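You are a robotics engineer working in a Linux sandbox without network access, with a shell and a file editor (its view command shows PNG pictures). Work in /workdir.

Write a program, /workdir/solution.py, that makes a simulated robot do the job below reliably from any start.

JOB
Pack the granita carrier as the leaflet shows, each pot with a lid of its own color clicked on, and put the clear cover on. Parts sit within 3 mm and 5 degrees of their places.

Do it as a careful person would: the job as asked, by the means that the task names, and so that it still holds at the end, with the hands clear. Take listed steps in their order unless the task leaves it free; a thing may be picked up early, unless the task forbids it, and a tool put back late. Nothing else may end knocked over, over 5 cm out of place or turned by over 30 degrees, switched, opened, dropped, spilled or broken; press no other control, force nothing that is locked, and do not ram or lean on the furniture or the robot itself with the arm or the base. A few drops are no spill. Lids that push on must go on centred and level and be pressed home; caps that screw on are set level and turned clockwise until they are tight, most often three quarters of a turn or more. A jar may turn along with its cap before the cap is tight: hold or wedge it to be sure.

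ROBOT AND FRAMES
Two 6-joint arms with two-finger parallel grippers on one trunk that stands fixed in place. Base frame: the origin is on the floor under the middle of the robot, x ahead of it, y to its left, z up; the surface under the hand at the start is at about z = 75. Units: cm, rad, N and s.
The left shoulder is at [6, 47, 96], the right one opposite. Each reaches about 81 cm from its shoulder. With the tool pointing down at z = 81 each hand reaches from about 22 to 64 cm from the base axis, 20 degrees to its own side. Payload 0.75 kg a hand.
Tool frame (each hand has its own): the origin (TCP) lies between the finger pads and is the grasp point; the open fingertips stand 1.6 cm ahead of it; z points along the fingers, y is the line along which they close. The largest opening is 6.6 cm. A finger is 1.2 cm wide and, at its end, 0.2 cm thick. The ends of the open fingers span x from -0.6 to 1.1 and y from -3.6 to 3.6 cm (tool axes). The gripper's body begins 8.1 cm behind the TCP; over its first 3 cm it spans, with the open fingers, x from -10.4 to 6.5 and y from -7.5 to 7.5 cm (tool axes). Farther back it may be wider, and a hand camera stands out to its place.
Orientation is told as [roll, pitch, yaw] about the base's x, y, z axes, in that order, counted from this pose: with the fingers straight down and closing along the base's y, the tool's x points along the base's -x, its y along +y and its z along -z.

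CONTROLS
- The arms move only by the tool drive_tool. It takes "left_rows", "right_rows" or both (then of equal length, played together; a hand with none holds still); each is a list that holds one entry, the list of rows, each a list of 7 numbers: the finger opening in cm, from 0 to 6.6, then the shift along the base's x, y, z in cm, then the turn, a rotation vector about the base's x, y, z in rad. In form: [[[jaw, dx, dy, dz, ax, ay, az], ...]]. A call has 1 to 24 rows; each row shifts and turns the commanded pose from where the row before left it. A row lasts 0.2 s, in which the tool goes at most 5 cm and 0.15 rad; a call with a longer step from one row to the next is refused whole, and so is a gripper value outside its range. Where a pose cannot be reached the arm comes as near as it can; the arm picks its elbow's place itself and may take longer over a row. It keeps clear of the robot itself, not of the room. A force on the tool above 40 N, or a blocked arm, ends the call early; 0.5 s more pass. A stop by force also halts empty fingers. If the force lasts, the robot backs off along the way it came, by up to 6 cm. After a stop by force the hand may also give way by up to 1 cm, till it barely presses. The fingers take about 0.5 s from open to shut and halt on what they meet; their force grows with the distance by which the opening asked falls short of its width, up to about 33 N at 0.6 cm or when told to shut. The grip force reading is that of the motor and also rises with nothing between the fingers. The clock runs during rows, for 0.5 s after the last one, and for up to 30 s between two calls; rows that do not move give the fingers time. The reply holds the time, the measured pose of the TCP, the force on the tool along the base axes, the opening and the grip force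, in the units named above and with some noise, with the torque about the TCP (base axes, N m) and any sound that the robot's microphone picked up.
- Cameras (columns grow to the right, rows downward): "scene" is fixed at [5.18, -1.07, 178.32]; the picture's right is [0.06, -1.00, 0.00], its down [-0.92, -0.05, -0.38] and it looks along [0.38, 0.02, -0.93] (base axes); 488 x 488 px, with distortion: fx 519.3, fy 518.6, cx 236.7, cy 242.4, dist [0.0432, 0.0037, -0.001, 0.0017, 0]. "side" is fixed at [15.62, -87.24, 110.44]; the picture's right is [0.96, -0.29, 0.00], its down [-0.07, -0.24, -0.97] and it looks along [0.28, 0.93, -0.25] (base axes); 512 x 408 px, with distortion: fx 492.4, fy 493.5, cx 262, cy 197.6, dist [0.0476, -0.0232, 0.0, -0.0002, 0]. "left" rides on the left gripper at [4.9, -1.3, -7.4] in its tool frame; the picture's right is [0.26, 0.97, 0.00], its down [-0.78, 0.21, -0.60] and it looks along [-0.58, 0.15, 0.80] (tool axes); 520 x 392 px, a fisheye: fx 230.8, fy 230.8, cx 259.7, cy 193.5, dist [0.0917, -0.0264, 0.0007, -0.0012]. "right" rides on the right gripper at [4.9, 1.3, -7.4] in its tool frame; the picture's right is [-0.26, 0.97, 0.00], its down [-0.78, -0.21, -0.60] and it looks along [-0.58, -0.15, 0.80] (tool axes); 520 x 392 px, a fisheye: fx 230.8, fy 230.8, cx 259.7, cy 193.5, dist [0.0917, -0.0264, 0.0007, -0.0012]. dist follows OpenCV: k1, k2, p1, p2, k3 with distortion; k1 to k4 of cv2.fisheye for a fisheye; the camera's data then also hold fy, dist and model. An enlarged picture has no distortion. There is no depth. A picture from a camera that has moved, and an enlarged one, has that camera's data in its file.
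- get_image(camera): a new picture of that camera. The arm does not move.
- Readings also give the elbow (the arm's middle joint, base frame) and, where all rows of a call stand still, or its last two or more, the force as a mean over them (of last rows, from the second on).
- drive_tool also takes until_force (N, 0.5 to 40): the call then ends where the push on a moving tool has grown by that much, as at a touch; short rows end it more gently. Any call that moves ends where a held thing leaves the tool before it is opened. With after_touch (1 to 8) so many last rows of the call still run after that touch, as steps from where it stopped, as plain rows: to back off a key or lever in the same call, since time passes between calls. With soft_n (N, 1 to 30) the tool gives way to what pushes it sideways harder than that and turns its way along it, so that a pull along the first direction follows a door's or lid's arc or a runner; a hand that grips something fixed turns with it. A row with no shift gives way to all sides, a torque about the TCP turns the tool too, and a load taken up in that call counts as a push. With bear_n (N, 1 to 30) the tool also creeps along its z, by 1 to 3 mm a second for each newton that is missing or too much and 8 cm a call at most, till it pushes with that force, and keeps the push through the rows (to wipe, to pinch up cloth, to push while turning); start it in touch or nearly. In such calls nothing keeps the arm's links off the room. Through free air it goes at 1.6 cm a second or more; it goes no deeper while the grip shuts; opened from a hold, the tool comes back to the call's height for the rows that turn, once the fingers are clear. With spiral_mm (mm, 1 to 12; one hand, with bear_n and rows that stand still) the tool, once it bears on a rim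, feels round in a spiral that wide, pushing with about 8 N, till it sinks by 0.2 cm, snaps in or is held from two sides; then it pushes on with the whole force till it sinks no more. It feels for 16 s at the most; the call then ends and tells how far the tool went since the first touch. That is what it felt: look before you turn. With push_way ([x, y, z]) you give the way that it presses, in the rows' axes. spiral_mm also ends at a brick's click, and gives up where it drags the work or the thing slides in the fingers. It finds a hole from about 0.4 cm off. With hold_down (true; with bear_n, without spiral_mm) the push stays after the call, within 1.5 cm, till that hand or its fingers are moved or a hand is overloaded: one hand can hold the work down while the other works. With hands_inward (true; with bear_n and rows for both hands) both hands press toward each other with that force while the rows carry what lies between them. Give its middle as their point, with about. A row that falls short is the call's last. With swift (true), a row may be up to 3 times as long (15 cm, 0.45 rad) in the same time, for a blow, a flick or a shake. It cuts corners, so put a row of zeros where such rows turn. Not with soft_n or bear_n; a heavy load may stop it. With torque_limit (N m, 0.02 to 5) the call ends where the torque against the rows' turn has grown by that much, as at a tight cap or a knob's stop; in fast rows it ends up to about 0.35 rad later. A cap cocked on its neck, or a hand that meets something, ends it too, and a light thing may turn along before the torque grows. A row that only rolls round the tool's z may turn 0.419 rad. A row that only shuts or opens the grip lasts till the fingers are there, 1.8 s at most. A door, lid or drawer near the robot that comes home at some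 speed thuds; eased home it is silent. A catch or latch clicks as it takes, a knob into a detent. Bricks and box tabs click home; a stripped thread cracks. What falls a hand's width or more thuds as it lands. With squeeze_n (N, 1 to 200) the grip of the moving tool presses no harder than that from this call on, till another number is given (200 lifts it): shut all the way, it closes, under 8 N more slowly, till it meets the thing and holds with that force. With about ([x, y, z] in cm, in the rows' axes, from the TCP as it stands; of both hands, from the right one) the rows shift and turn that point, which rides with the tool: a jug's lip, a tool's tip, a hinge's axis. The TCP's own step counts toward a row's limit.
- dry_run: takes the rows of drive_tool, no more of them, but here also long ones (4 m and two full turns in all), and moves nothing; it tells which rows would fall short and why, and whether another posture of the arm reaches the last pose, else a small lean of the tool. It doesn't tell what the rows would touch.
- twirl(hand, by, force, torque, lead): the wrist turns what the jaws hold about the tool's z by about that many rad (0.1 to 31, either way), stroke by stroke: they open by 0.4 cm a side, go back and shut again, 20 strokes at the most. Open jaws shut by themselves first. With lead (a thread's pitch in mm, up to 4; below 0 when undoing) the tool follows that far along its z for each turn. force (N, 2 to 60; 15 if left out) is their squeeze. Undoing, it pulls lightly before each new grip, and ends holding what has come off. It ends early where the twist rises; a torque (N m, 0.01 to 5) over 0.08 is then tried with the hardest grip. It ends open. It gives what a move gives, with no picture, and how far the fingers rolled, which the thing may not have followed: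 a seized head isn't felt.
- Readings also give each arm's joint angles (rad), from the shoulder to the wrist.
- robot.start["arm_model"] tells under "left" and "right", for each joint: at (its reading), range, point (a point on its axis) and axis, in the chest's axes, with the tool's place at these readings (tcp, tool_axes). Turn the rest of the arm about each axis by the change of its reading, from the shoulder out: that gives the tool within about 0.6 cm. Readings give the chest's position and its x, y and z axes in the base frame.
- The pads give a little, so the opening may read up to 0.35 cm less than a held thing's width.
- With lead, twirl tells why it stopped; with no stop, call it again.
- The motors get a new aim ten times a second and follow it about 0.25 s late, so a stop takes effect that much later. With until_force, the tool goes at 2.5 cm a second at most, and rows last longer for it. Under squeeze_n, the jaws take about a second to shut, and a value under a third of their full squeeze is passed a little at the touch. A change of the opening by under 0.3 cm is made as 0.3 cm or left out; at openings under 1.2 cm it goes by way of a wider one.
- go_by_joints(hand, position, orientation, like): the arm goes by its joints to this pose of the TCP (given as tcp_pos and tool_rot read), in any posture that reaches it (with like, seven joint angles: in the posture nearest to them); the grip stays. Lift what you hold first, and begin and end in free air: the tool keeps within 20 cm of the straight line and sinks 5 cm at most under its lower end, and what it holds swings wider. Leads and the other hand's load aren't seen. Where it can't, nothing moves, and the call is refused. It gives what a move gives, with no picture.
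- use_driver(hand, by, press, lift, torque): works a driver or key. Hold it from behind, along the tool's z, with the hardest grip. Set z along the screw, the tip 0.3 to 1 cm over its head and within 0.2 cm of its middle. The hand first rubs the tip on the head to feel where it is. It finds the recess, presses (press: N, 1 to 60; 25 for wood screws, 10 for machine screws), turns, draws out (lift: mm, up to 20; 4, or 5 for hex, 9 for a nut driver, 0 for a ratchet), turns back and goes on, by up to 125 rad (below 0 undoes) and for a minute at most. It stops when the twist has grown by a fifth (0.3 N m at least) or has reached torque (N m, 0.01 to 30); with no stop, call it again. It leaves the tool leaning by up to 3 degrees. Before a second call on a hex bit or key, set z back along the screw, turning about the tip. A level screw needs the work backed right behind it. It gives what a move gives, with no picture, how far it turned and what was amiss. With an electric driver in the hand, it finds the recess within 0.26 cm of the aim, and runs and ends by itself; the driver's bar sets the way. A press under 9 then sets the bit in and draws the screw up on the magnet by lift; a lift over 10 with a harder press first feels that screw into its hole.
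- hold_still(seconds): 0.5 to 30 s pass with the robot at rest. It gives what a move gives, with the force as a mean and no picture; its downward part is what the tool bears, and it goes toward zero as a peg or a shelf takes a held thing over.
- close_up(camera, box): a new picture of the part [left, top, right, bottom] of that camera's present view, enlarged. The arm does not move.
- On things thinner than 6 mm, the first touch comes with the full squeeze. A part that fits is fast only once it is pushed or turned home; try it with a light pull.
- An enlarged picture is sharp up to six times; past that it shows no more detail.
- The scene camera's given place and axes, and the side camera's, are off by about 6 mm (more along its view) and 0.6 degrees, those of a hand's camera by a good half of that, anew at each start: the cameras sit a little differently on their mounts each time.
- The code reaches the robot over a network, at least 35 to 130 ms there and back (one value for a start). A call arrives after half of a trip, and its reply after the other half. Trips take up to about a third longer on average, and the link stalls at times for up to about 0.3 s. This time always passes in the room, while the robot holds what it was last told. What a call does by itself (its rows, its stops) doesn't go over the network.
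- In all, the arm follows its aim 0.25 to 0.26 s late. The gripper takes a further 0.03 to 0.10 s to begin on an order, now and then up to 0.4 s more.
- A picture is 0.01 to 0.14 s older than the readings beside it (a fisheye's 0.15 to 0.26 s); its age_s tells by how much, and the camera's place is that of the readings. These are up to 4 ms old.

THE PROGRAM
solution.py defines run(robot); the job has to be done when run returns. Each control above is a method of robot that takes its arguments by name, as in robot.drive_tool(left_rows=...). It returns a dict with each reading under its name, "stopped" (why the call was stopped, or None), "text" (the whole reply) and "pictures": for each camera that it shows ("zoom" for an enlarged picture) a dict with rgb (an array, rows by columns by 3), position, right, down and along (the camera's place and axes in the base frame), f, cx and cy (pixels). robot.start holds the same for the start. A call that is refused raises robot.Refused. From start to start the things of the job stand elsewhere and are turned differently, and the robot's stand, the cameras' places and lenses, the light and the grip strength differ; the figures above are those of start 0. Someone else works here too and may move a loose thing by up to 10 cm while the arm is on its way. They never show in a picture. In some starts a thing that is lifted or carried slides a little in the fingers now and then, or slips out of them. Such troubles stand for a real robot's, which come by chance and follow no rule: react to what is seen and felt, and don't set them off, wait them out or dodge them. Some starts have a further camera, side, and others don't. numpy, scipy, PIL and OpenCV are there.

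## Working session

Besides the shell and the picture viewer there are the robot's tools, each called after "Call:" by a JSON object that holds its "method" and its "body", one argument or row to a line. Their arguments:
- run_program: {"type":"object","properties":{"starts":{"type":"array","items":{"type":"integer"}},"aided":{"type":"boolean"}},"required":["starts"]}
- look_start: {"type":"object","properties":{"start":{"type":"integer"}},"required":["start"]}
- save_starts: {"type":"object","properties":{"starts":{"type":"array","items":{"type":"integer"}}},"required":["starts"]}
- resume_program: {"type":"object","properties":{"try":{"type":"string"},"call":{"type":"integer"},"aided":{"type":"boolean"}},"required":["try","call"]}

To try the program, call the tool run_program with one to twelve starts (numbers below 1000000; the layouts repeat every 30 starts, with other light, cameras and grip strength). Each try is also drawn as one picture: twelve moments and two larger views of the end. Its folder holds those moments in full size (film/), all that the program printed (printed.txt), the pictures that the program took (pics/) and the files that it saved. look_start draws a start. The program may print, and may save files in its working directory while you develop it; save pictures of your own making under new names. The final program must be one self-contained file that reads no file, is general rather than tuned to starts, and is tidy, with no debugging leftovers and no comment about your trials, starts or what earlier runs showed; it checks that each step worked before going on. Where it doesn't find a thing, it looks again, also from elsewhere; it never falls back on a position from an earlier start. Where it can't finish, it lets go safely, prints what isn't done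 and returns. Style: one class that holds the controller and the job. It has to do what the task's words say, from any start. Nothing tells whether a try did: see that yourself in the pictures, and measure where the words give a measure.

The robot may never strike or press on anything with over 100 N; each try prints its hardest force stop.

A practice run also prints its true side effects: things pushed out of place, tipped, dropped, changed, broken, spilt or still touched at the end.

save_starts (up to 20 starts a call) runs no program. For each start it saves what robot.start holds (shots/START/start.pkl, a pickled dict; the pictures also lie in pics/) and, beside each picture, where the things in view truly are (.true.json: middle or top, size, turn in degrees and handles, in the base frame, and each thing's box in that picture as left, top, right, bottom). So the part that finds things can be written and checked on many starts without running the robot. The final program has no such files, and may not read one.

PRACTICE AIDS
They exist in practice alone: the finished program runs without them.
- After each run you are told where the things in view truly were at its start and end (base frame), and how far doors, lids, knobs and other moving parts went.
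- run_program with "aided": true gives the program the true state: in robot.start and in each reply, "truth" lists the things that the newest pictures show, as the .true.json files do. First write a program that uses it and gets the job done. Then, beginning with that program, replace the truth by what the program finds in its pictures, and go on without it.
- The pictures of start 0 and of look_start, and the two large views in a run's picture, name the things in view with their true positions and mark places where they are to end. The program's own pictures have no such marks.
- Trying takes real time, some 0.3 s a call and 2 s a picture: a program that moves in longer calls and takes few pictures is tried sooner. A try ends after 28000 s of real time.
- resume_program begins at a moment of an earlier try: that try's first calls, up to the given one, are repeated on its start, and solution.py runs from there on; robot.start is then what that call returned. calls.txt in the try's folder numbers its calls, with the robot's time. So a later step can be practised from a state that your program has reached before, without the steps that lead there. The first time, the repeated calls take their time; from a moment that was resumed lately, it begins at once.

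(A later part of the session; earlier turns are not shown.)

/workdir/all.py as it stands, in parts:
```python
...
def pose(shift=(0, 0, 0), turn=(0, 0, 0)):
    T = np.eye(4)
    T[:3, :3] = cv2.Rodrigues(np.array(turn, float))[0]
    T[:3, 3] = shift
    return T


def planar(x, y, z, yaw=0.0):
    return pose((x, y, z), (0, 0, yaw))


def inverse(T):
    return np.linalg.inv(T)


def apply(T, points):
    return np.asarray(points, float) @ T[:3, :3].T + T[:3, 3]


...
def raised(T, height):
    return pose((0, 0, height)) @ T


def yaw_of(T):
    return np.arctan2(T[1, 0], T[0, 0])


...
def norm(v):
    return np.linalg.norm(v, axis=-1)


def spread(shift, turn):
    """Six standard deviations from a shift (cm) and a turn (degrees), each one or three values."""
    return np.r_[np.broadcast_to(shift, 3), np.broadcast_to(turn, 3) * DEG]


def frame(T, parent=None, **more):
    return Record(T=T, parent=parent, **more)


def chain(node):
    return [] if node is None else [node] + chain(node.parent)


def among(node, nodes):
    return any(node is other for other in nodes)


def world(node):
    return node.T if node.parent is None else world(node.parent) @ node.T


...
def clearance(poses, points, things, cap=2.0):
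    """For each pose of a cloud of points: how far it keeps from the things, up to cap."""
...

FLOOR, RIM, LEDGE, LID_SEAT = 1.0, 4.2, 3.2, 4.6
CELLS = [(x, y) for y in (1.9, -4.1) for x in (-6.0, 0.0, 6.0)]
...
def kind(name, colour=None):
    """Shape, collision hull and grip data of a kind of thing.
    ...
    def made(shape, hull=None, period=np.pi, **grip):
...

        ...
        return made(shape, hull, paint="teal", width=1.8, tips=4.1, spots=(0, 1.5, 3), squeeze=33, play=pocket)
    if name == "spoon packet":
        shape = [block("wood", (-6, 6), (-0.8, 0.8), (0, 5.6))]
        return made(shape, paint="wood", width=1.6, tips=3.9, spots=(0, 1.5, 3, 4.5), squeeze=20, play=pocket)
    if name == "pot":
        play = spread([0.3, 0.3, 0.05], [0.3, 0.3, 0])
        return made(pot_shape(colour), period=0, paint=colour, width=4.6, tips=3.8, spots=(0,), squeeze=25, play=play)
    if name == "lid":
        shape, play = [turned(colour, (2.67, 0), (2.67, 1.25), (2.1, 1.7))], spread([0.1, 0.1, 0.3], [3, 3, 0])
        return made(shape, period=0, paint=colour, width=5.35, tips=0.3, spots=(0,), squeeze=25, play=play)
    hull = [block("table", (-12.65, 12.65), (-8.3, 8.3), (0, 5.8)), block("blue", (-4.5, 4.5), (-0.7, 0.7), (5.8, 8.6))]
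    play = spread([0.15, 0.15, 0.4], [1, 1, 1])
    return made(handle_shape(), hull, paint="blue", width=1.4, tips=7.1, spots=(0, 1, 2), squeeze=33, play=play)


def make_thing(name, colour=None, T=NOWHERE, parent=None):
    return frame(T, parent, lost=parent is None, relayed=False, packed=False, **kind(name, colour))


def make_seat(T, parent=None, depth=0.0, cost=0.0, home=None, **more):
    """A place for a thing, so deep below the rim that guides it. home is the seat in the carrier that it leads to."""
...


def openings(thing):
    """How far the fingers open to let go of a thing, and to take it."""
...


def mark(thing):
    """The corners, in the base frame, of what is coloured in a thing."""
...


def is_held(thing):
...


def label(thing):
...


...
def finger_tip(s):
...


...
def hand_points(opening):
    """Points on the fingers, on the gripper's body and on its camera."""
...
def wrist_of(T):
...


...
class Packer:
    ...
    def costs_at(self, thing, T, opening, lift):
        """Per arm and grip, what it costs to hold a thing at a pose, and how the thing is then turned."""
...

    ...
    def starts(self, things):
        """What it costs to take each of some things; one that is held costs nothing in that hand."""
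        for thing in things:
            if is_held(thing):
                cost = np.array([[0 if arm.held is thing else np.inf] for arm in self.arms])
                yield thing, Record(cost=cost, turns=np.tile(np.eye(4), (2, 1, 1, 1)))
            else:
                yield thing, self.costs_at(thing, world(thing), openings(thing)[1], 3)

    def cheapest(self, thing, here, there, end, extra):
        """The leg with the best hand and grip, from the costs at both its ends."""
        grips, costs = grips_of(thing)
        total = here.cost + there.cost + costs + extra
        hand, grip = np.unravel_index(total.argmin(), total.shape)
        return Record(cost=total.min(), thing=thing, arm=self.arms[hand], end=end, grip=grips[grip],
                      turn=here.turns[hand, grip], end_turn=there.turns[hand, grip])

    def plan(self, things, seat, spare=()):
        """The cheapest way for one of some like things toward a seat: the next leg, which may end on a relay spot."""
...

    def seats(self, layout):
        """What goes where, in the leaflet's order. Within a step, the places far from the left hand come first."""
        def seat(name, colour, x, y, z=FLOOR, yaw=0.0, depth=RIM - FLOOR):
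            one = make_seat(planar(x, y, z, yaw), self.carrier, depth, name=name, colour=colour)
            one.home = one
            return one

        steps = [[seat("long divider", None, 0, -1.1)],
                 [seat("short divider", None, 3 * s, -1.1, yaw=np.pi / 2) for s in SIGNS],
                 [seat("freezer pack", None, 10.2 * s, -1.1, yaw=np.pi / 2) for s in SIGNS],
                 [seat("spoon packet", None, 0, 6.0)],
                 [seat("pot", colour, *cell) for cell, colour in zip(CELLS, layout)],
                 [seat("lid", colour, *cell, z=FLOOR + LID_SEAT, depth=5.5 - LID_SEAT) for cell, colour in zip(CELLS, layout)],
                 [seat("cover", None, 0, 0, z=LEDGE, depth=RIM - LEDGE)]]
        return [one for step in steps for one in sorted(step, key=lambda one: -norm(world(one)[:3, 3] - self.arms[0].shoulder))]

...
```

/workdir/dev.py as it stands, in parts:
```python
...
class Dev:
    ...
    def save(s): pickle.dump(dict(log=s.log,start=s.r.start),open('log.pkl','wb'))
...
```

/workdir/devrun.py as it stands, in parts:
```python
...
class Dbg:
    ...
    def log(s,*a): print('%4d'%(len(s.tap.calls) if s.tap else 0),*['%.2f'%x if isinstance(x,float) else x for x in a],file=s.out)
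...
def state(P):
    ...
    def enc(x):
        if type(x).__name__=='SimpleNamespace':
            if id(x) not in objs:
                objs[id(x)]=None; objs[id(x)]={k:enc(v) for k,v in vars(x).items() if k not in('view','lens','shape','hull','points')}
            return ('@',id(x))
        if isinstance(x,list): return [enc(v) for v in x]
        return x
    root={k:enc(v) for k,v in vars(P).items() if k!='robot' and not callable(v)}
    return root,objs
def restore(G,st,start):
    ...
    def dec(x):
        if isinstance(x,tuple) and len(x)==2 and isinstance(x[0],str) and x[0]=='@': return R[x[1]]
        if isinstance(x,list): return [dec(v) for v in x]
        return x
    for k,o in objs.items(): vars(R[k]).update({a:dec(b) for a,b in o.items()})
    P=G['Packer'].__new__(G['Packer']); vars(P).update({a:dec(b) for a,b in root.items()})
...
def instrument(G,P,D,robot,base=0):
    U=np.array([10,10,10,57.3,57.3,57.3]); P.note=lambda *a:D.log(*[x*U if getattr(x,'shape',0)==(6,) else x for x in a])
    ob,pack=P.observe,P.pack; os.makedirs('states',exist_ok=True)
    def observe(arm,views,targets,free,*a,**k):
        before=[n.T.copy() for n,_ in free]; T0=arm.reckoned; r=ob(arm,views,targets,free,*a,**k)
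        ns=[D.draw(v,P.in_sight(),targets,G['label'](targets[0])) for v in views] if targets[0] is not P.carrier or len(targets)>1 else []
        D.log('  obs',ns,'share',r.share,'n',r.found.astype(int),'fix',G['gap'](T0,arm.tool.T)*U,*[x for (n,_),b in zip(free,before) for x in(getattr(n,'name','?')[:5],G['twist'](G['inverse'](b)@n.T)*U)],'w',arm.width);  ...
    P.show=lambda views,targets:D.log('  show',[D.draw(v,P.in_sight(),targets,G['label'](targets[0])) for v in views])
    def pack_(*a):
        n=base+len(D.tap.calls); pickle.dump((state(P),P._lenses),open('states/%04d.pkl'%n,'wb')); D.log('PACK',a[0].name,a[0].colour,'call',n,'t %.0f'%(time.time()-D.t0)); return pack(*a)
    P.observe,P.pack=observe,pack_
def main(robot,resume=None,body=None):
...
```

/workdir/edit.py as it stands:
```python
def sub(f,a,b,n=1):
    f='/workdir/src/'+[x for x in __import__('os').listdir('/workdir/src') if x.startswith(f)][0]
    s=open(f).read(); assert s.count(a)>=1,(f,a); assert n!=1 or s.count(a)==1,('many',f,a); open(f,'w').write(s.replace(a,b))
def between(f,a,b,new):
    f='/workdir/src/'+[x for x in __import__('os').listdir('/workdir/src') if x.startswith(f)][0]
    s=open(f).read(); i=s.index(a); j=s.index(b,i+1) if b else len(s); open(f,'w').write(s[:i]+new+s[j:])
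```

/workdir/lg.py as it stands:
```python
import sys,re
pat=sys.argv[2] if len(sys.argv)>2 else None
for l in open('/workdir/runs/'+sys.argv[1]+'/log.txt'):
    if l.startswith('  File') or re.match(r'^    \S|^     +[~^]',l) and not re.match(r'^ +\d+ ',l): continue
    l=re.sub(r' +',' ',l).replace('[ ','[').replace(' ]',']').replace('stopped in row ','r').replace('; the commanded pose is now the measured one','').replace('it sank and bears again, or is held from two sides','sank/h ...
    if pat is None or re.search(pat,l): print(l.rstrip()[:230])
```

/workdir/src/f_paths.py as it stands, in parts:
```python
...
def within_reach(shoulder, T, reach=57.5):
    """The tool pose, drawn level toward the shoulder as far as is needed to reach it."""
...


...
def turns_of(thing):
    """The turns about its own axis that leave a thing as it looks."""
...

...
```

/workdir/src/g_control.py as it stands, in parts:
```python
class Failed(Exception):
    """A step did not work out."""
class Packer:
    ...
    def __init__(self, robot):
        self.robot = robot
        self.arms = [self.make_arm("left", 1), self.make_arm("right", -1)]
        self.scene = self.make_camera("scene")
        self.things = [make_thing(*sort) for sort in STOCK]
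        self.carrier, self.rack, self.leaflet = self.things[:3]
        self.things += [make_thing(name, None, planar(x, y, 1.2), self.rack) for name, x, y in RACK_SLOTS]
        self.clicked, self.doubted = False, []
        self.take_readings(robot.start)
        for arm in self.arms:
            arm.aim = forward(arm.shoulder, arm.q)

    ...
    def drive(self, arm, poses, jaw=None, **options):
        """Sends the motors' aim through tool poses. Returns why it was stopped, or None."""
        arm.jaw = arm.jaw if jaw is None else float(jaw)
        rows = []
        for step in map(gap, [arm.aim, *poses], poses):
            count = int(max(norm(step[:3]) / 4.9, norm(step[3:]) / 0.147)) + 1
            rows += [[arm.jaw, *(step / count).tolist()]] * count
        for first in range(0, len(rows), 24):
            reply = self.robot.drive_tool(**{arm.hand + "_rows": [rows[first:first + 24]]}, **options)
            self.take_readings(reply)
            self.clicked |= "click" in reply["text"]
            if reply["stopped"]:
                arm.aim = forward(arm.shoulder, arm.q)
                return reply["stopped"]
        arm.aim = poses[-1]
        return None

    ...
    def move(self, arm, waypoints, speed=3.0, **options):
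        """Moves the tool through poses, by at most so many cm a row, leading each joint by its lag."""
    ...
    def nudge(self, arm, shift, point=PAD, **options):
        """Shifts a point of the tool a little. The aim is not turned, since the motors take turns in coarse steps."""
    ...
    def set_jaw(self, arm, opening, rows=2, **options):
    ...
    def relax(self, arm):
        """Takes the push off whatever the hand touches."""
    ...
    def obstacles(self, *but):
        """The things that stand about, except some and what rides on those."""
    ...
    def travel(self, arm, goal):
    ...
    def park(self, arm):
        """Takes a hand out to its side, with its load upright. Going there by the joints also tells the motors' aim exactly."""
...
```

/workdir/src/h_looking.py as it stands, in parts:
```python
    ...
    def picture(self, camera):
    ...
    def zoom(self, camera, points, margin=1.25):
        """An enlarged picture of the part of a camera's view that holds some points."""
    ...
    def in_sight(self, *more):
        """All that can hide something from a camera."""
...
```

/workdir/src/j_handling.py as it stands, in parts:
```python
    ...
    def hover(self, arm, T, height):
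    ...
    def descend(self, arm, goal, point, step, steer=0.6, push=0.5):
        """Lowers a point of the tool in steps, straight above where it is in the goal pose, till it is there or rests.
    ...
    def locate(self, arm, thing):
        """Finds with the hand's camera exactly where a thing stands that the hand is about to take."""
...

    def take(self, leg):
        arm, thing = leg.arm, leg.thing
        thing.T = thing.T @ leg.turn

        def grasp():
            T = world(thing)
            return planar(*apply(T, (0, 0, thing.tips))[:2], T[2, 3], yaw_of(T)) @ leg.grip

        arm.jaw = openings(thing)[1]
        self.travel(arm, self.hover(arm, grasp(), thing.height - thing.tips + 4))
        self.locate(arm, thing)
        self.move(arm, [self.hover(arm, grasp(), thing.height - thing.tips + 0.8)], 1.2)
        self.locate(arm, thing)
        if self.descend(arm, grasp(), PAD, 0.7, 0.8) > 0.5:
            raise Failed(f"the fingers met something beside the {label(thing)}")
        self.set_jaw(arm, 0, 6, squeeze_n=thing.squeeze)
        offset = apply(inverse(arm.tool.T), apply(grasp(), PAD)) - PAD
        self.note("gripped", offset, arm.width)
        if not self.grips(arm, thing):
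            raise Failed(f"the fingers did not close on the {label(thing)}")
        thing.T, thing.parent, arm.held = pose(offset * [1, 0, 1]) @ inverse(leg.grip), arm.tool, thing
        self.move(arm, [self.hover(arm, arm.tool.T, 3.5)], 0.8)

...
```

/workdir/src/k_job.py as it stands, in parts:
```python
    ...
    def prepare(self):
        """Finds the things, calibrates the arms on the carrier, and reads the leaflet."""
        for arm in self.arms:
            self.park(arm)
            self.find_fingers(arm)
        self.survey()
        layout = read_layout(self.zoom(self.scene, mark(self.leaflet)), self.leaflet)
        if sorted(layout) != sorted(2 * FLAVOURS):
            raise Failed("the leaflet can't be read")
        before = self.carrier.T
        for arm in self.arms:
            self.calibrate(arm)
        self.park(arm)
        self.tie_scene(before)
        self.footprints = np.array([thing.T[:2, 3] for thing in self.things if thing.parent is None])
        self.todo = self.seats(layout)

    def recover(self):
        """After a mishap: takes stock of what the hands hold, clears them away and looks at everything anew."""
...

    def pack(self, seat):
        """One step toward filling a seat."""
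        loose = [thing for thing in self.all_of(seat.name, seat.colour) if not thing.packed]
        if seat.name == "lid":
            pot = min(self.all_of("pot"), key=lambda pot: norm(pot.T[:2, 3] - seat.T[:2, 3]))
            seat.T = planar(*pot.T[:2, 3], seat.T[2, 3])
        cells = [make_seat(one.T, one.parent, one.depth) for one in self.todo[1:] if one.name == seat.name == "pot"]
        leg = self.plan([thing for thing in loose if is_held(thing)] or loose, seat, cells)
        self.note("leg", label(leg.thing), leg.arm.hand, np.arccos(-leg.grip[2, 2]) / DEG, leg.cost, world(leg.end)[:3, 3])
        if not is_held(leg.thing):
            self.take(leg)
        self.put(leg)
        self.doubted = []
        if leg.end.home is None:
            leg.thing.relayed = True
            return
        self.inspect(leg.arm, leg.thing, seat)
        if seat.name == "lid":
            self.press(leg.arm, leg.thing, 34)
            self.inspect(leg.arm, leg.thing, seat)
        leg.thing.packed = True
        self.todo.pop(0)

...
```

View /workdir/pics/m.png

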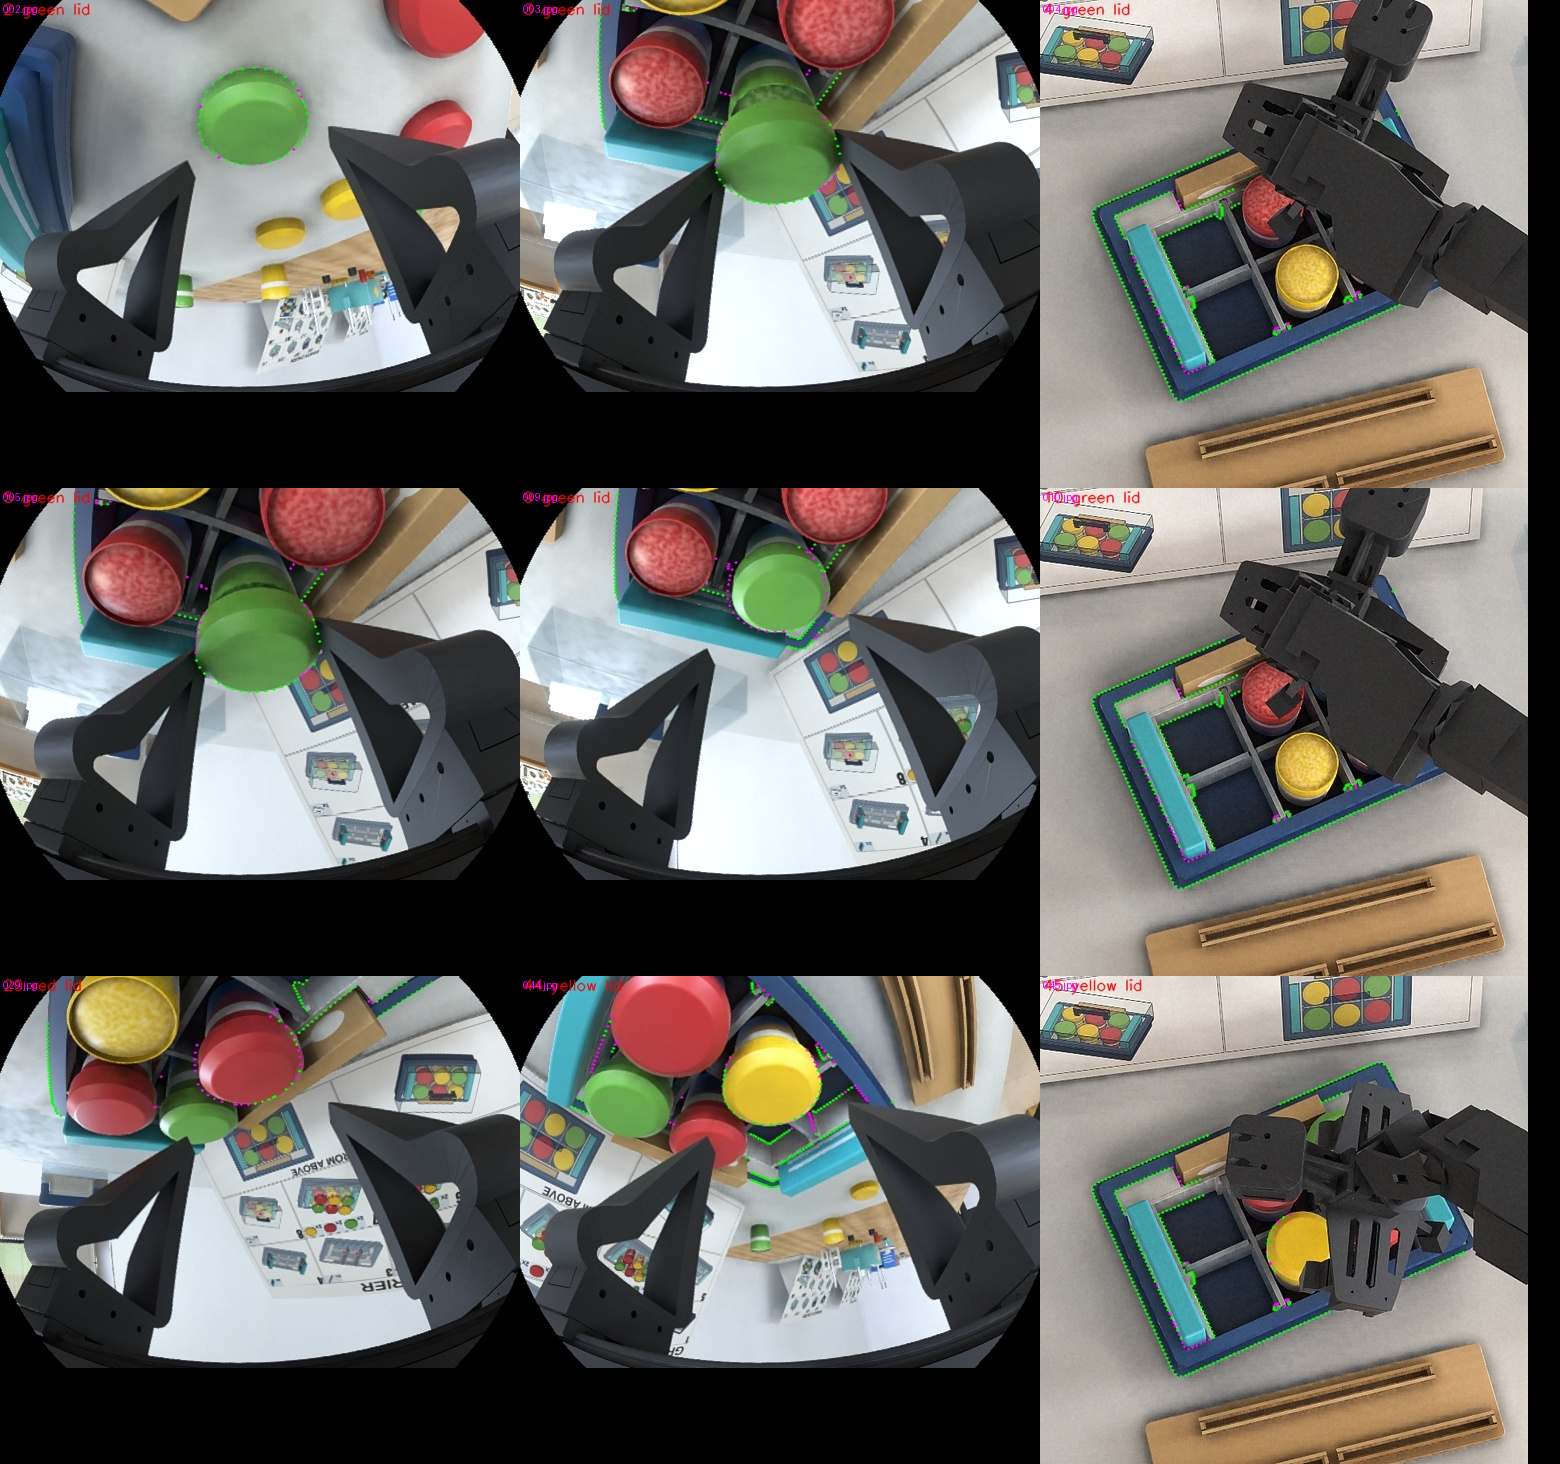

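```bash
cd /workdir && python3 - <<'EOF'
from edit import *
sub('c_','FLOOR, RIM, LEDGE, LID_SEAT = 1.0, 4.2, 3.2, 4.6','FLOOR, RIM, LEDGE, LID_SEAT = 1.0, 4.2, 3.2, 4.85')
sub('c_','''    return frame(T, parent, lost=parent is None, relayed=False, packed=False, **kind(name, colour))''',
'''    return frame(T, parent, lost=parent is None, relayed=False, tries=0, setbacks=[], **kind(name, colour))''')
sub('c_','''spread([0.1, 0.1, 0.3], [3, 3, 0])
        return made(shape, period=0, paint=colour, width=5.35, tips=0.3, spots=(0,), squeeze=25, play=play)''','''spread([0.03, 0.03, 0.05], [0.5, 0.5, 0])
        return made(shape, period=0, paint=colour, width=5.35, tips=0.3, spots=(0,), squeeze=33, play=play)''')
sub('g_','''self.clicked |= "click" in reply["text"]''','''self.clicked |= "snap" in reply["text"] or "click" in reply["text"]''')
sub('i_','''        total = here.cost + there.cost + costs + extra
''','''        total = here.cost + there.cost + costs + extra
        for arm, tried in thing.setbacks:
            alike = np.einsum("nij,ij->n", grips[:, :3, :3], tried[:3, :3]) > 2.97
            total[[one is arm for one in self.arms]] += 0.4 + alike
''')
between('i_','    def seats(',None,'''    def list_seats(self, layout):
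        """What goes where, in the leaflet's steps. Within a step, the places far from the left hand come first."""
        def seat(name, colour, x, y, z=FLOOR, yaw=0.0, depth=RIM - FLOOR):
            one = make_seat(planar(x, y, z, yaw), self.carrier, depth, name=name, colour=colour, filled=None)
            one.home = one
            return one

        steps = [[seat("long divider", None, 0, -1.1)],
                 [seat("short divider", None, 3 * s, -1.1, yaw=np.pi / 2) for s in SIGNS],
                 [seat("freezer pack", None, 10.2 * s, -1.1, yaw=np.pi / 2) for s in SIGNS],
                 [seat("spoon packet", None, 0, 6.0)],
                 [seat("pot", colour, *cell) for cell, colour in zip(CELLS, layout)],
                 [seat("lid", colour, *cell, FLOOR + LID_SEAT, depth=0.7) for cell, colour in zip(CELLS, layout)],
                 [seat("cover", None, 0, 0, LEDGE, depth=RIM - LEDGE)]]
        return [sorted(step, key=lambda one: -norm(world(one)[:3, 3] - self.arms[0].shoulder)) for step in steps]
''')
between('j_','    def take(',None,'''    def grip(self, leg):
        """Goes to a thing and closes the fingers on it."""
        arm, thing = leg.arm, leg.thing
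        thing.T = thing.T @ leg.turn

        def grasp():
            T = world(thing)
            return planar(*apply(T, (0, 0, thing.tips))[:2], T[2, 3], yaw_of(T)) @ leg.grip

        arm.jaw = leg.opening
        self.travel(arm, self.hover(arm, grasp(), thing.height - thing.tips + 4))
        self.locate(arm, thing)
        self.move(arm, [self.hover(arm, grasp(), thing.height - thing.tips + 0.8)], 1.2)
        self.locate(arm, thing)
        if leg.opening < thing.width + 1.2:
            self.align(arm, raised(grasp(), thing.height - thing.tips + 0.2), PAD)
        if self.descend(arm, grasp(), PAD, 0.7, 0.8) > 0.5:
            raise Failed(f"the fingers met something beside the {label(thing)}")
        self.set_jaw(arm, 0, 6, squeeze_n=thing.squeeze)
        offset = apply(inverse(arm.tool.T), apply(grasp(), PAD)) - PAD
        self.note("gripped", offset, arm.width)
        if not self.grips(arm, thing):
            raise Failed(f"the fingers did not close on the {label(thing)}")
        thing.T, thing.parent, arm.held = pose(offset * [1, 0, 1]) @ inverse(leg.grip), arm.tool, thing

    @staticmethod
    def grips(arm, thing):
        return -min(0.45, 0.6 * thing.width) < arm.width - thing.width < 0.3

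    def watch(self, arm, seat, from_above=True):
        """Measures how the held thing lies in the fingers and where the hand is against the seat."""
        thing, bases = arm.held, chain(seat.parent)[::-1]
        if not self.grips(arm, thing):
            raise Failed(f"the {label(thing)} has slipped out")
        views = [self.picture(arm.camera)]
        if bases and from_above:
            views.append(self.zoom(self.scene, np.r_[mark(bases[0]), mark(thing)]))
        free = [(thing, spread([0.3, 0.08, 0.3], [2, 4, 2 * (thing.period > 0)])),
                *zip(bases, (spread([0.3, 0.3, 0], [0, 0, 1]), spread([0.06, 0.06, 0], 0)))]
        result = self.observe(arm, views, [node for node, _ in free], free, (20, 10, 5, 3))
        if result.share[:2].min() < 0.35:
            raise Failed(f"the {label(thing)} or its place is not where it should be")

    def align(self, arm, goal, point):
        """Shifts the tool till a point of it is where it is in the goal pose."""
        for _ in range(6):
            error = apply(goal, point) - apply(arm.tool.T, point)
            if norm(error[:2]) < 0.06 and error[2] > -0.2:
                break
            self.nudge(arm, np.r_[0.7 * error[:2], np.clip(0.6 * error[2], -0.4, 0.1)], point)

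    @staticmethod
    def goal(leg, height=0.0):
        """The tool pose that holds the thing so far above the end of its leg."""
        return raised(world(leg.end), height) @ leg.end_turn @ inverse(leg.thing.T)

    def error(self, leg):
        """The shift and turn by which the held thing is off the end of its leg."""
        return gap(world(leg.end) @ leg.end_turn, world(leg.thing))

    def line_up(self, leg):
        """Brings the held thing exactly over the mouth of its seat."""
        arm, depth = leg.arm, leg.end.depth
        self.move(arm, [self.goal(leg, depth + 1.2)], 1.0)
        self.watch(arm, leg.end)
        if norm(wrist_of(self.goal(leg, depth)) - arm.shoulder) > FULL_REACH + 0.5:
            raise Failed(f"the {label(leg.thing)} has turned in the fingers")
        self.move(arm, [self.goal(leg, depth + 0.7)], 1.0)
        self.align(arm, self.goal(leg, depth + 0.2), leg.thing.T[:3, 3])
        self.note("aligned", self.error(leg))

    def slide_in(self, leg):
        """Lowers the held thing into a close seat. True if it is home, or so far in that it can be let go."""
        arm, thing, depth = leg.arm, leg.thing, leg.end.depth
        self.line_up(leg)
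        if self.descend(arm, self.goal(leg, max(depth - 1.0, 0)), thing.T[:3, 3], 0.16) < 0.3:
            self.descend(arm, self.goal(leg, -0.15), thing.T[:3, 3], 0.45, push=0.45)
        error = self.error(leg)
        self.note("down", error, arm.force)
        if 0.3 < error[2] < depth - 0.7:
            self.watch(arm, leg.end)
            error = self.error(leg)
            self.note("part way", error)
            return error[2] + np.ptp(thing.points[:, 0]) / 2 * norm(error[3:5]) < depth - 0.6
        return error[2] < 0.3 and norm(error[:2]) < 0.35

    def set_in(self, leg):
        """Lowers a pot to just above the floor of its cell, since a push on the floor would make it stray."""
        arm, foot = leg.arm, leg.thing.T[:3, 3]
        self.move(arm, [self.goal(leg, leg.end.depth + 0.7)], 1.0)
        self.align(arm, self.goal(leg, leg.end.depth), foot)
        if self.descend(arm, self.goal(leg, 0.3), foot, 0.6, push=0.6) > 0.4:
            return False
        self.align(arm, self.goal(leg, 0.1), foot)
        self.note("down", self.error(leg), arm.force)
        return True

    def click_on(self, leg):
        """Sets the held lid on its pot and presses till it snaps."""
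        arm, foot = leg.arm, leg.thing.T[:3, 3]
        self.line_up(leg)
        height = self.descend(arm, self.goal(leg, 0.1), foot, 0.16, push=0.4)
        self.note("down", self.error(leg), arm.force)
        if height > 0.3:
            return False
        self.push(arm, self.goal(leg), foot, 36)
        return self.clicked

    def push(self, arm, goal, point, force):
        """Presses down with a point of the tool, a little past a snap or up to a force, and takes the push off again."""
        self.clicked, bias = False, arm.bias
        for _ in range(12):
            last = self.clicked
            error = apply(goal, point) - apply(arm.tool.T, point)
            stopped = self.nudge(arm, np.r_[np.clip(error[:2], -0.25, 0.25), -0.45], point)
            self.note("press", (apply(arm.tool.T, point) - apply(goal, point)) * 10, arm.force, self.clicked)
            if stopped or last or arm.force[2] > force or error[2] > 0.5:
                break
        arm.bias = bias
        self.relax(arm)

    def centre(self, arm, pot):
        """Carries a pot, by the lid that is fast on it, to the middle of its cell."""
        foot = arm.held.T[:3, 3]
        cell = min(CELLS, key=lambda cell: norm(pot.T[:2, 3] - cell))
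        middle = apply(self.carrier.T, (*cell, FLOOR + LID_SEAT + 0.15))
        goal = pose(middle - apply(arm.tool.T, foot)) @ arm.tool.T
        self.move(arm, [raised(goal, 0.1)], 0.5)
        self.align(arm, goal, foot)
        self.note("centred", (apply(arm.tool.T, foot) - middle) * 10)
        pot.T = planar(*apply(inverse(self.carrier.T) @ arm.tool.T, foot)[:2], FLOOR)

    def put(self, leg):
        """Carries the held thing to the end of its leg and lets go of it there."""
        arm, thing, seat = leg.arm, leg.thing, leg.end
        tops = [world(other)[2, 3] + other.height for other in self.obstacles() if among(chain(seat)[-1], chain(other))]
        self.travel(arm, self.hover(arm, self.goal(leg), max([seat.depth + 1, *(tops - world(seat)[2, 3])]) + 1))
        self.watch(arm, seat, thing.name == "pot")
        if seat.parent is None:
            self.move(arm, [self.goal(leg, 1.0)], 1.0)
            placed = self.descend(arm, self.goal(leg, -0.4), thing.T[:3, 3], 0.3, push=0.35) < 0.9
        else:
            insert = dict(pot=self.set_in, lid=self.click_on).get(thing.name, self.slide_in)
            for _ in range(3):
                if placed := insert(leg):
                    break
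                self.move(arm, [raised(arm.tool.T, seat.depth + 1.0 - self.error(leg)[2])], 0.6)
        if not placed:
            raise Failed(f"the {label(thing)} did not go into place")
        if thing.name == "lid" and seat.parent:
            self.centre(arm, seat.parent)
        self.let_go(arm, seat.parent)

    def let_go(self, arm, parent):
        """Opens the fingers and withdraws them, for a slab in the carrier a little aside to where its face shows."""
        thing = arm.held
        thing.T, thing.parent, arm.held = (inverse(world(parent)) if parent else np.eye(4)) @ world(thing), parent, None
        if parent is None:
            thing.T = planar(*thing.T[:2, 3], TABLE, yaw_of(thing.T))
        elif not thing.period:
            thing.T = planar(0, 0, LID_SEAT) if thing.name == "lid" else planar(*thing.T[:2, 3], FLOOR)
        self.set_jaw(arm, openings(thing)[0], 4)
        above = self.hover(arm, arm.tool.T, thing.height - thing.tips + 2.5)
        aside = within_reach(arm.shoulder, above @ pose((0, -3 * arm.side, 0)), FULL_REACH - 0.1)
        free = thing.period and clearance(aside, hand_points(round(arm.jaw, 1)), self.obstacles())[0] > 1
        self.move(arm, [above, aside] if free and parent is self.carrier else [above], 0.8)

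    def inspect(self, arm, thing, seat):
        """Measures how a slab or the cover lies in its seat. Returns how high its highest end stands above its place."""
        nominal = min(seat.T @ turns_of(thing), key=lambda T: norm(gap(T, thing.T)[3:]))
        views, outcomes = [self.picture(arm.camera), self.zoom(self.scene, mark(self.carrier))], []
        self.observe(arm, views, [self.carrier], [(self.carrier, spread([0.3, 0.3, 0], [0, 0, 1]))], (12, 6, 3))
        for thing.T in (nominal, thing.T, raised(nominal, 0.8), raised(nominal, 1.6)):
            result = fit(views, [thing], self.in_sight(), [(thing, thing.play)], (8, 5, 3))
            outcomes.append((result.found[0] * result.share[0], thing.T))
        thing.T = max(outcomes, key=lambda outcome: outcome[0])[1]
        self.note("RESULT", gap(nominal, thing.T), np.array([(a, 10 * gap(nominal, T)[2]) for a, T in outcomes]).ravel().round(1))
        self.show(views, [thing, self.carrier])
        return (apply(thing.T, thing.points) - apply(nominal, thing.points))[:, 2].max()

    def press_home(self, arm, thing):
        """Presses with the shut fingertips on a slab's top, toward its higher end."""
        tip = finger_tip(1)[0].vertices * [1, 0, 1]
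        tip = tip[apply(arm.tool.T, tip)[:, 2].argmin()]
        top = apply(world(thing), (np.clip(100 * thing.T[2, 0], -3, 3), 0, thing.height))
        goal = pose(top - apply(arm.tool.T, tip)) @ arm.tool.T
        self.set_jaw(arm, 0, 4, squeeze_n=5)
        self.move(arm, [raised(goal, 1.0)], 0.8)
        self.align(arm, raised(goal, 0.3), tip)
        self.descend(arm, raised(goal, FLOOR - thing.T[2, 3] - 0.3), tip, 0.3, push=0.9)
        self.note("pressed", (apply(arm.tool.T, tip) - top) * 10, arm.force)
        above = self.hover(arm, goal, 2.5)
        self.move(arm, [above], 0.8)
        self.set_jaw(arm, 3, 3, squeeze_n=200)

    def note(self, *args):
        pass

    def show(self, *args):
        pass
''')
sub('i_','''turn=here.turns[hand, grip], end_turn=there.turns[hand, grip])''','''opening=here.opening, turn=here.turns[hand, grip], end_turn=there.turns[hand, grip])''')
sub('i_','''Record(cost=cost, turns=np.tile(np.eye(4), (2, 1, 1, 1)))''','''Record(cost=cost, turns=np.tile(np.eye(4), (2, 1, 1, 1)), opening=0)''')
sub('k_','self.todo = self.seats(layout)','self.steps = self.list_seats(layout)')
between('k_','    def pack(',None,'''    def carry(self, leg):
        """Brings a thing over one leg. A hand and grip that fail are less likely to be chosen again."""
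        self.note("leg", label(leg.thing), leg.arm.hand, np.arccos(-leg.grip[2, 2]) / DEG, leg.cost, world(leg.end)[:3, 3])
        try:
            if not is_held(leg.thing):
                self.grip(leg)
                self.move(leg.arm, [self.hover(leg.arm, leg.arm.tool.T, 3.5)], 0.8)
            self.put(leg)
        except Failed:
            leg.thing.setbacks.append((leg.arm, leg.grip))
            raise
        leg.thing.relayed, self.doubted = leg.end.home is None, []

    def pack(self, seat):
        """One step toward filling a seat."""
        packed = [one.filled for step in self.steps for one in step]
        loose = [thing for thing in self.all_of(seat.name, seat.colour) if not among(thing, packed)]
        if seat.name == "lid" and seat.parent is self.carrier:
            seat.parent = min(self.all_of("pot"), key=lambda pot: norm(gap(world(pot), world(seat))[:2]))
            seat.T = planar(0, 0, LID_SEAT)
        cells = [make_seat(one.T, one.parent, one.depth) for step in self.steps for one in step
                 if one.name == seat.name == "pot" and one is not seat and one.filled is None]
        leg = self.plan([thing for thing in loose if is_held(thing)] or loose, seat, cells)
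        self.carry(leg)
        if leg.end.home is None:
            return
        thing = leg.thing
        for _ in range(3 if thing.period else 0):
            if self.inspect(leg.arm, thing, seat) < 0.3:
                break
            thing.tries += 1
            if thing.name == "cover":
                return
            self.press_home(leg.arm, thing)
        seat.filled = thing

    def review(self, step):
        """Measures from above, with the hands away, where the things of a step have come to be."""
        for arm in self.arms:
            self.park(arm)
        view, things = self.zoom(self.scene, mark(self.carrier)), [seat.filled for seat in step]
        movers = [thing.parent if thing.name == "lid" else thing for thing in things]
        free = [(self.carrier, spread([0.3, 0.3, 0], [0, 0, 1])), *((thing, thing.play) for thing in movers)]
        result = fit([view], [self.carrier, *things], self.in_sight(), free, (10, 5, 3))
        self.show([view], [self.carrier, *things])
        self.note("REVIEW", result.share, np.array([thing.T[:3, 3] for thing in movers]).ravel())
        return result.share[1:]

    def recentre(self, pot):
        """Takes a pot by its lid and moves it to the middle of its cell."""
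        lid = next(thing for thing in self.all_of("lid") if thing.parent is pot)
        here = self.costs_at(lid, world(lid), lid.width + 0.8, 3)
        leg = self.cheapest(lid, here, here, None, 0)
        if np.isfinite(leg.cost):
            self.grip(leg)
            self.centre(leg.arm, pot)
            self.let_go(leg.arm, pot)

    def advance(self):
        """Does the next piece of work."""
        step = self.steps[self.done]
        empty = [seat for seat in step if seat.filled is None]
        if empty:
            return self.pack(empty[0])
        self.review(step)
        astray = [pot for pot in self.all_of("pot") if step[0].name == "lid" and pot.tries < 2
                  and norm(pot.T[:2, 3] - CELLS).min() > 0.18]
        for pot in astray:
            pot.tries += 1
            self.recentre(pot)
        self.done += not astray

    def run(self):
        self.prepare()
        mishaps = 0
        while self.done < len(self.steps):
            try:
                self.advance()
            except Failed as reason:
                self.note("FAILED", reason)
                mishaps += 1
                if mishaps > 6:
                    raise
                self.recover()
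        for arm in self.arms:
            self.park(arm)
''')
sub('g_','self.clicked, self.doubted = False, []','self.clicked, self.doubted, self.done = False, [], 0')
s=open('/workdir/devrun.py').read()
s=s.replace("""        if isinstance(x,list): return [enc(v) for v in x]
""","""        if isinstance(x,list): return [enc(v) for v in x]
        if isinstance(x,tuple): return tuple(enc(v) for v in x)
""").replace("""        if isinstance(x,list): return [dec(v) for v in x]
""","""        if isinstance(x,list): return [dec(v) for v in x]
        if isinstance(x,tuple): return tuple(dec(v) for v in x)
""").replace("ob,pack=P.observe,P.pack","ob,pack=P.observe,P.advance").replace("P.observe,P.pack=observe,pack_","P.observe,P.advance=observe,pack_")
s=s.replace("D.log('PACK',a[0].name,a[0].colour,'call',n,'t %.0f'%(time.time()-D.t0))","D.log('PACK step',P.done,'call',n,'t %.0f'%(time.time()-D.t0))")
open('/workdir/devrun.py','w').write(s)
EOF
cat > solution.py <<'EOF'
import sys; sys.path.insert(0,'/workdir')
import devrun, numpy as np
def body(G,P,D):
    pots=[p for p in P.all_of('pot') if p.packed]
    for t in P.things: t.tries=0; t.setbacks=[]
    P.steps=P.list_seats(['yellow','red','green','green','yellow','red'])
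    near=lambda s:[p for p in pots if np.linalg.norm(p.T[:2,3]-s.T[:2,3])<1]
    for k in (4,5): P.steps[k]=[s for s in P.steps[k] if near(s)]
    for s in P.steps[4]: s.filled=near(s)[0]
    P.done=4
    all_of=P.all_of
    P.all_of=lambda n,c=None:[t for t in all_of(n,c) if n!='pot' or t.packed]
    P.run()
def run(robot): devrun.main(robot,resume='/workdir/runs/023_start5/states/0581.pkl',body=body)
EOF
```

```text
(no output)
```

Call:
{"method": "resume_program", "body": {
  "try": "023_start5",
  "call": 581
}}

```text
start 5: the program ran to its end; ended at 1218 s after 317 calls; force stops 0; side effects: none; picture: runs/025_start5/film.png
truly, at the start (base frame, cm): carrier base middle [51.3, -13.9, 77.1], turned -79.0 degrees; long divider middle [36.9, -13.0, 77.8], turned -90.0 degrees; short divider middle [32.1, -6.4, 77.8], turned -90.0 degrees; freezer pack middle [40.1, -31.5, 78.1], turned 172.0 degrees; short divider middle [32.1, -19.6, 77.8], turned -90.0 degrees; freezer pack middle [54.7, -30.8, 78.1], turned -5.0 degrees; spoon packet middle [33.5, -42.5, 77.8], turned 92.0 degrees; granita pot middle [60.7, 30.4, 77.7], turned -150.0 degrees; granita pot middle [59.3, 12.1, 77.7], turned 84.0 degrees; granita pot middle [74.6, 20.4, 77.7], turned -102.0 degrees; granita pot middle [49.7, 9.8, 77.7], turned -168.0 degrees; granita pot middle [50.1, 28.3, 77.7], turned -87.0 degrees; granita pot middle [61.3, 22.6, 77.7], turned -68.0 degrees; carrier cover middle [49.5, -43.9, 79.3], turned -1.0 degrees; pot lid middle [49.0, 18.3, 75.8], turned 6.0 degrees; pot lid middle [29.7, 6.0, 75.8], turned 142.0 degrees
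truly, at the end (base frame, cm): carrier base middle [51.3, -13.8, 77.1], turned -79.0 degrees; long divider middle [50.3, -14.0, 77.6], turned -79.0 degrees; short divider middle [50.9, -16.9, 77.6], turned -169.0 degrees; freezer pack middle [48.3, -4.0, 79.1], turned -170.0 degrees; short divider middle [49.7, -11.1, 77.6], turned -169.0 degrees; freezer pack middle [52.2, -24.0, 79.1], turned 11.0 degrees; spoon packet middle [57.3, -12.7, 78.8], turned -79.0 degrees; granita pot middle [60.7, 30.4, 77.7], turned -150.0 degrees; granita pot middle [48.6, -20.8, 78.7], turned 16.0 degrees; granita pot middle [74.6, 20.4, 77.7], turned -102.0 degrees; granita pot middle [54.5, -19.3, 78.7], turned 85.0 degrees; granita pot middle [47.3, -14.6, 78.7], turned 156.0 degrees; granita pot middle [53.4, -13.4, 78.7], turned -114.0 degrees; carrier cover middle [51.4, -13.7, 82.5], turned 101.0 degrees; pot lid middle [49.0, 18.3, 75.8], turned 6.0 degrees; pot lid middle [48.6, -20.8, 81.7], turned 44.0 degrees
```

```bash
cd /workdir && python3 lg.py 025_start5 | grep -v ' obs ' | cut -c1-170; ls runs/025_start5; cat runs/025_start5/printed.txt | head
```

```text
 0 PACK step 4 call 581 t 7
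 3 show [1]
 3 REVIEW [0.88 0.64 0.69 0.83 0.7] [5.9 2.03 1.02 6.14 -4.11 0.99 0.05 2.1 0.97 0.03 -4.24 0.97]
 3 PACK step 5 call 584 t 13
 3 leg green lid right 22.50 0.91 [54.84 -19.46 80.87]
 13 gripped [0.21 -0.01 -0.04] 5.26
 22 aligned [0.27 -0.37 9.86 -0.15 0.06 0.05]
 27 down [-0.8 -0.73 1.53 -0.36 0.65 0.13] [7.5 3.2 0.1]
 28 press [0.9 0.36 0.37] [1.9 0.5 6.5] False
 29 press [2.09 1.4 -0.02] [2.6 -0.1 10.8] False
 30 press [2.3 1.6 -0.32] [6.4 3.5 14.] False
 31 press [2.39 1.33 -0.71] [7.6 3.6 14.5] False
 32 press [2.16 1.23 -0.66] [9.2 4.1 15.8] False
 33 press [2.16 1.3 -1.15] [8.7 4.3 18.5] False
 34 SOUND heard: snap
 34 press [2.05 1.04 -2.22] [9.6 3.9 19.6] True
 35 press [1.99 1.29 -4.36] [10.4 5.5 22.6] True
 38 centred [-0.41 -0.36 -0.91]
 40 PACK step 5 call 621 t 45
 40 leg red lid right 22.50 0.86 [48.86 -20.82 80.84]
 49 gripped [-0.03 -0.05 -0.02] 5.26
 60 aligned [0.08 0.03 9.09 -0.46 0.77 0.4]
 65 down [-0.28 -0.44 0.57 -0.13 0.41 0.45] [-9.9 -8.5 2.2]
 66 press [2.15 1.12 0.38] [-9.8 -8.8 5.2] False
 67 press [2.1 0.91 -0.09] [6.6 7. 8.3] False
 68 press [2.23 0.91 -0.27] [6.7 6.1 12.1] False
 69 press [2.29 0.87 -0.43] [7.1 5.6 16.3] False
 70 press [2.12 0.94 -0.71] [5.5 4.2 19.] False
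 71 SOUND heard: snap
 71 press [1.8 0.64 -1.69] [4.7 3.4 22.6] True
 72 press [2.12 0.84 -2.67] [4.1 4.3 24.8] True
 78 centred [0.24 -0.46 -0.05]
 80 PACK step 5 call 661 t 77
 80 leg red lid right 37.50 1.55 [53.85 -13.71 80.82]
 92 gripped [-0.2 0.09 -0.13] 5.26
 103 aligned [0.27 0.06 10.89 -0. -0.41 0.15]
 109 down [-0.61 -0.94 0.81 -0.22 -0.14 0.11] [5.1 4.1 1.1]
 110 press [1.37 0.58 0.18] [1.4 3.4 7.5] False
 111 press [2.13 0.6 -0.55] [3. 4.6 11.4] False
 112 press [2.34 0.67 -0.69] [5.4 6.6 13.1] False
 113 press [2.42 0.72 -0.87] [5.9 6.4 14.8] False
 114 press [2.46 0.91 -0.92] [5.5 6.2 17.4] False
 115 SOUND heard: snap
 115 press [1.7 0.24 -1.82] [7.9 6.7 19.2] True
 116 press [2.08 0.42 -2.24] [7.1 7.7 24.5] True
 124 centred [0.36 0.47 0.44]
 126 PACK step 5 call 707 t 111
 126 leg yellow lid left 0.00 0.95 [32. 6.8 75.]
 137 gripped [0.09 -0.03 0.04] 5.24
 147 PACK step 5 call 728 t 129
 147 leg yellow lid right 22.50 0.64 [47.62 -14.84 80.82]
 159 gripped [0.03 0.04 -0.09] 5.26
 171 aligned [0.1 -0.29 8.97 -0.21 0.3 0.13]
 176 down [-0.12 -0.41 1.72 0.01 -0.24 0.31] [4.3 2.1 1.9]
 177 press [0.97 0.51 1.16] [2.4 -0.1 9.7] False
 178 press [2.16 1.49 0.98] [3.3 1.3 11.8] False
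 179 press [2.68 1.85 0.61] [2.4 0.7 16.6] False
 180 press [2.65 1.75 0.37] [4.9 3.7 17.] False
 181 SOUND heard: snap
 181 press [2.26 1.56 -0.67] [5.6 2.5 20.8] True
 182 press [2.54 1.6 -1.04] [5.4 3.2 23.2] True
 187 centred [0.01 0.27 0.34]
 189 PACK step 5 call 770 t 160
 192 show [25]
 192 REVIEW [0.88 0.41 0.65 0.55 0.6] [5.55 1.97 1. 6.16 -4.21 1. -0.16 1.82 1. -0.05 -4.18 1.]
 202 gripped [-0.04 -0.02 -0.05] 5.24
 204 centred [0.35 0.25 1.04]
 217 gripped [0.05 -0.1 -0.11] 5.26
 220 centred [0.11 -0.3 0.88]
 222 PACK step 5 call 803 t 187
 225 show [30]
 225 REVIEW [0.9 0.33 0.5 0.35 0.6] [6.14 1.99 1. 5.91 -3.91 1. -0.25 1.9 1. -0.01 -4.2 1.]
 238 gripped [-0.01 -0.06 -0.01] 5.24
 240 centred [0.29 -0.45 -0.1]
 255 gripped [0.07 0. -0.08] 5.26
 258 centred [-0.33 0.42 0.2]
 260 PACK step 5 call 841 t 213
 263 show [35]
 263 REVIEW [0.89 0.38 0.6 0.61 0.57] [6.1 2.01 1. 6.29 -4.04 1. -0.2 2.05 1. 0.01 -4.21 1.]
 275 gripped [-0.15 -0.05 0.05] 5.26
 278 centred [0.19 0.22 0.74]
 280 PACK step 5 call 861 t 228
 283 show [38]
 283 REVIEW [0.9 0.35 0.5 0.53 0.61] [6.02 2.07 1. 6.33 -3.97 1. -0.01 2.05 1. 0.01 -4.22 1.]
 283 PACK step 6 call 864 t 230
 283 leg cover right 15.00 0.37 [51.79 -14.04 78.2]
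 291 gripped [0.09 -0.01 -0.06] 1.36
 301 aligned [0.3 0.38 13.32 -0.53 0.32 -0.35]
 309 down [0.11 0.74 -1.05 -0.4 0.25 0.2] [6.3 3.1 4.]
 313 RESULT [-0.3 0.32 -0.64 -0.39 -0.36 -0.16] [43.6 -0.4 44.3 -0.6 43.9 0.2 30.7 3.4]
 313 show [44, 45]
 313 PACK step 6 call 894 t 256
 317 show [46]
 317 REVIEW [0.87 0.94] [-0.05 0.02 3.11]
 317 END t 259
calls.pkl
calls.txt
dbg
film
film.png
log.txt
pics
printed.txt
program.py
solution.py
states
```

```bash
cd /workdir && d=runs/025_start5/dbg; python3 - <<'EOF'
from PIL import Image
d='/workdir/runs/025_start5/dbg/'
W=Image.new('RGB',(1500,1000))
for k,n in enumerate((1,25,30,38)):
    W.paste(Image.open(d+'%03d.jpg'%n).crop((150,100,450,400)).resize((500,500),Image.LANCZOS),(500*(k%3),500*(k//3)))
W.paste(Image.open(d+'036.jpg').crop((120,0,420,300)).resize((500,500),Image.LANCZOS),(500,500))
W.paste(Image.open(d+'037.jpg').crop((120,0,420,300)).resize((500,500),Image.LANCZOS),(1000,500))
W.save('/workdir/pics/m.png')
EOF
python3 lg.py 025_start5 | sed -n '/^ 263 show/,/^ 283 show/p' | cut -c1-220; python3 t21.py runs/025_start5 273 280
```

```text
 263 show [35]
 263 REVIEW [0.89 0.38 0.6 0.61 0.57] [6.1 2.01 1. 6.29 -4.04 1. -0.2 2.05 1. 0.01 -4.21 1.]
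 265 obs [36] share [0.9 0.43] n [153 12] fix [0.01 0.03 0.46 0.12 0.05 0.] carri [0.41 -0.28 0. 0. -0. -0.07] lid [-0.36 -0.7 -0. 0. -0. -0.] w 6.17
 267 obs [37] share [0.84 0.43] n [127 16] fix [0.03 0.05 1.05 0.26 -0.13 -0.] carri [0.7 -0.6 0. -0. -0. -0.06] lid [-0.27 -0.71 -0. 0. 0. 0.] w 6.17
 275 gripped [-0.15 -0.05 0.05] 5.26
 278 centred [0.19 0.22 0.74]
 280 PACK step 5 call 861 t 228
 283 show [38]
273 r 2 cmd [-0.15 -0.08 -1.3 ] [ 0.  0. -0.] pos [ 53.45 -13.69  83.91] rot [  31. -258.  843.] F [1.4 0.3 4.5] w 6.17  
274 r 2 cmd [-0.02  0.02 -0.8 ] [ 0.  0. -0.] pos [ 53.34 -13.78  82.98] rot [  31. -256.  843.] F [-1.  -0.6  4.5] w 6.17  
275 r 6 cmd [0. 0. 0.] [ 0.  0. -0.] pos [ 53.33 -13.77  82.96] rot [  31. -257.  845.] F [-6.9 -4.3  2.9] w 5.26  {'squeeze_n': 33}
276 r 2 cmd [ 0.33 -0.19  2.01] [ 17.54 -26.47  -3.62] pos [ 53.08 -13.95  82.97] rot [  31. -258.  847.] F [17.7 11.6 -5.7] w 5.26  
277 r 2 cmd [ 0.21  0.12 -0.12] [0. 0. 0.] pos [ 53.27 -13.81  83.3 ] rot [  30. -265.  848.] F [-3.8 -1.8 -4.9] w 5.26  
278 r 2 cmd [-0.2  -0.15  0.06] [0. 0. 0.] pos [ 53.2  -13.88  83.18] rot [  29. -262.  848.] F [14.6 10.3 -4.3] w 5.26  
279 r 4 cmd [0. 0. 0.] [0. 0. 0.] pos [ 53.17 -13.83  83.22] rot [  31. -263.  850.] F [13.6 10.1 -3.9] w 5.87  
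280 r 6 cmd [-0.13  0.33  4.41] [ 4.78 -7.21  8.13] pos [ 53.22 -13.77  87.16] rot [  31. -264.  848.] F [ 2.8  1.5 -6.8] w 5.87  
```

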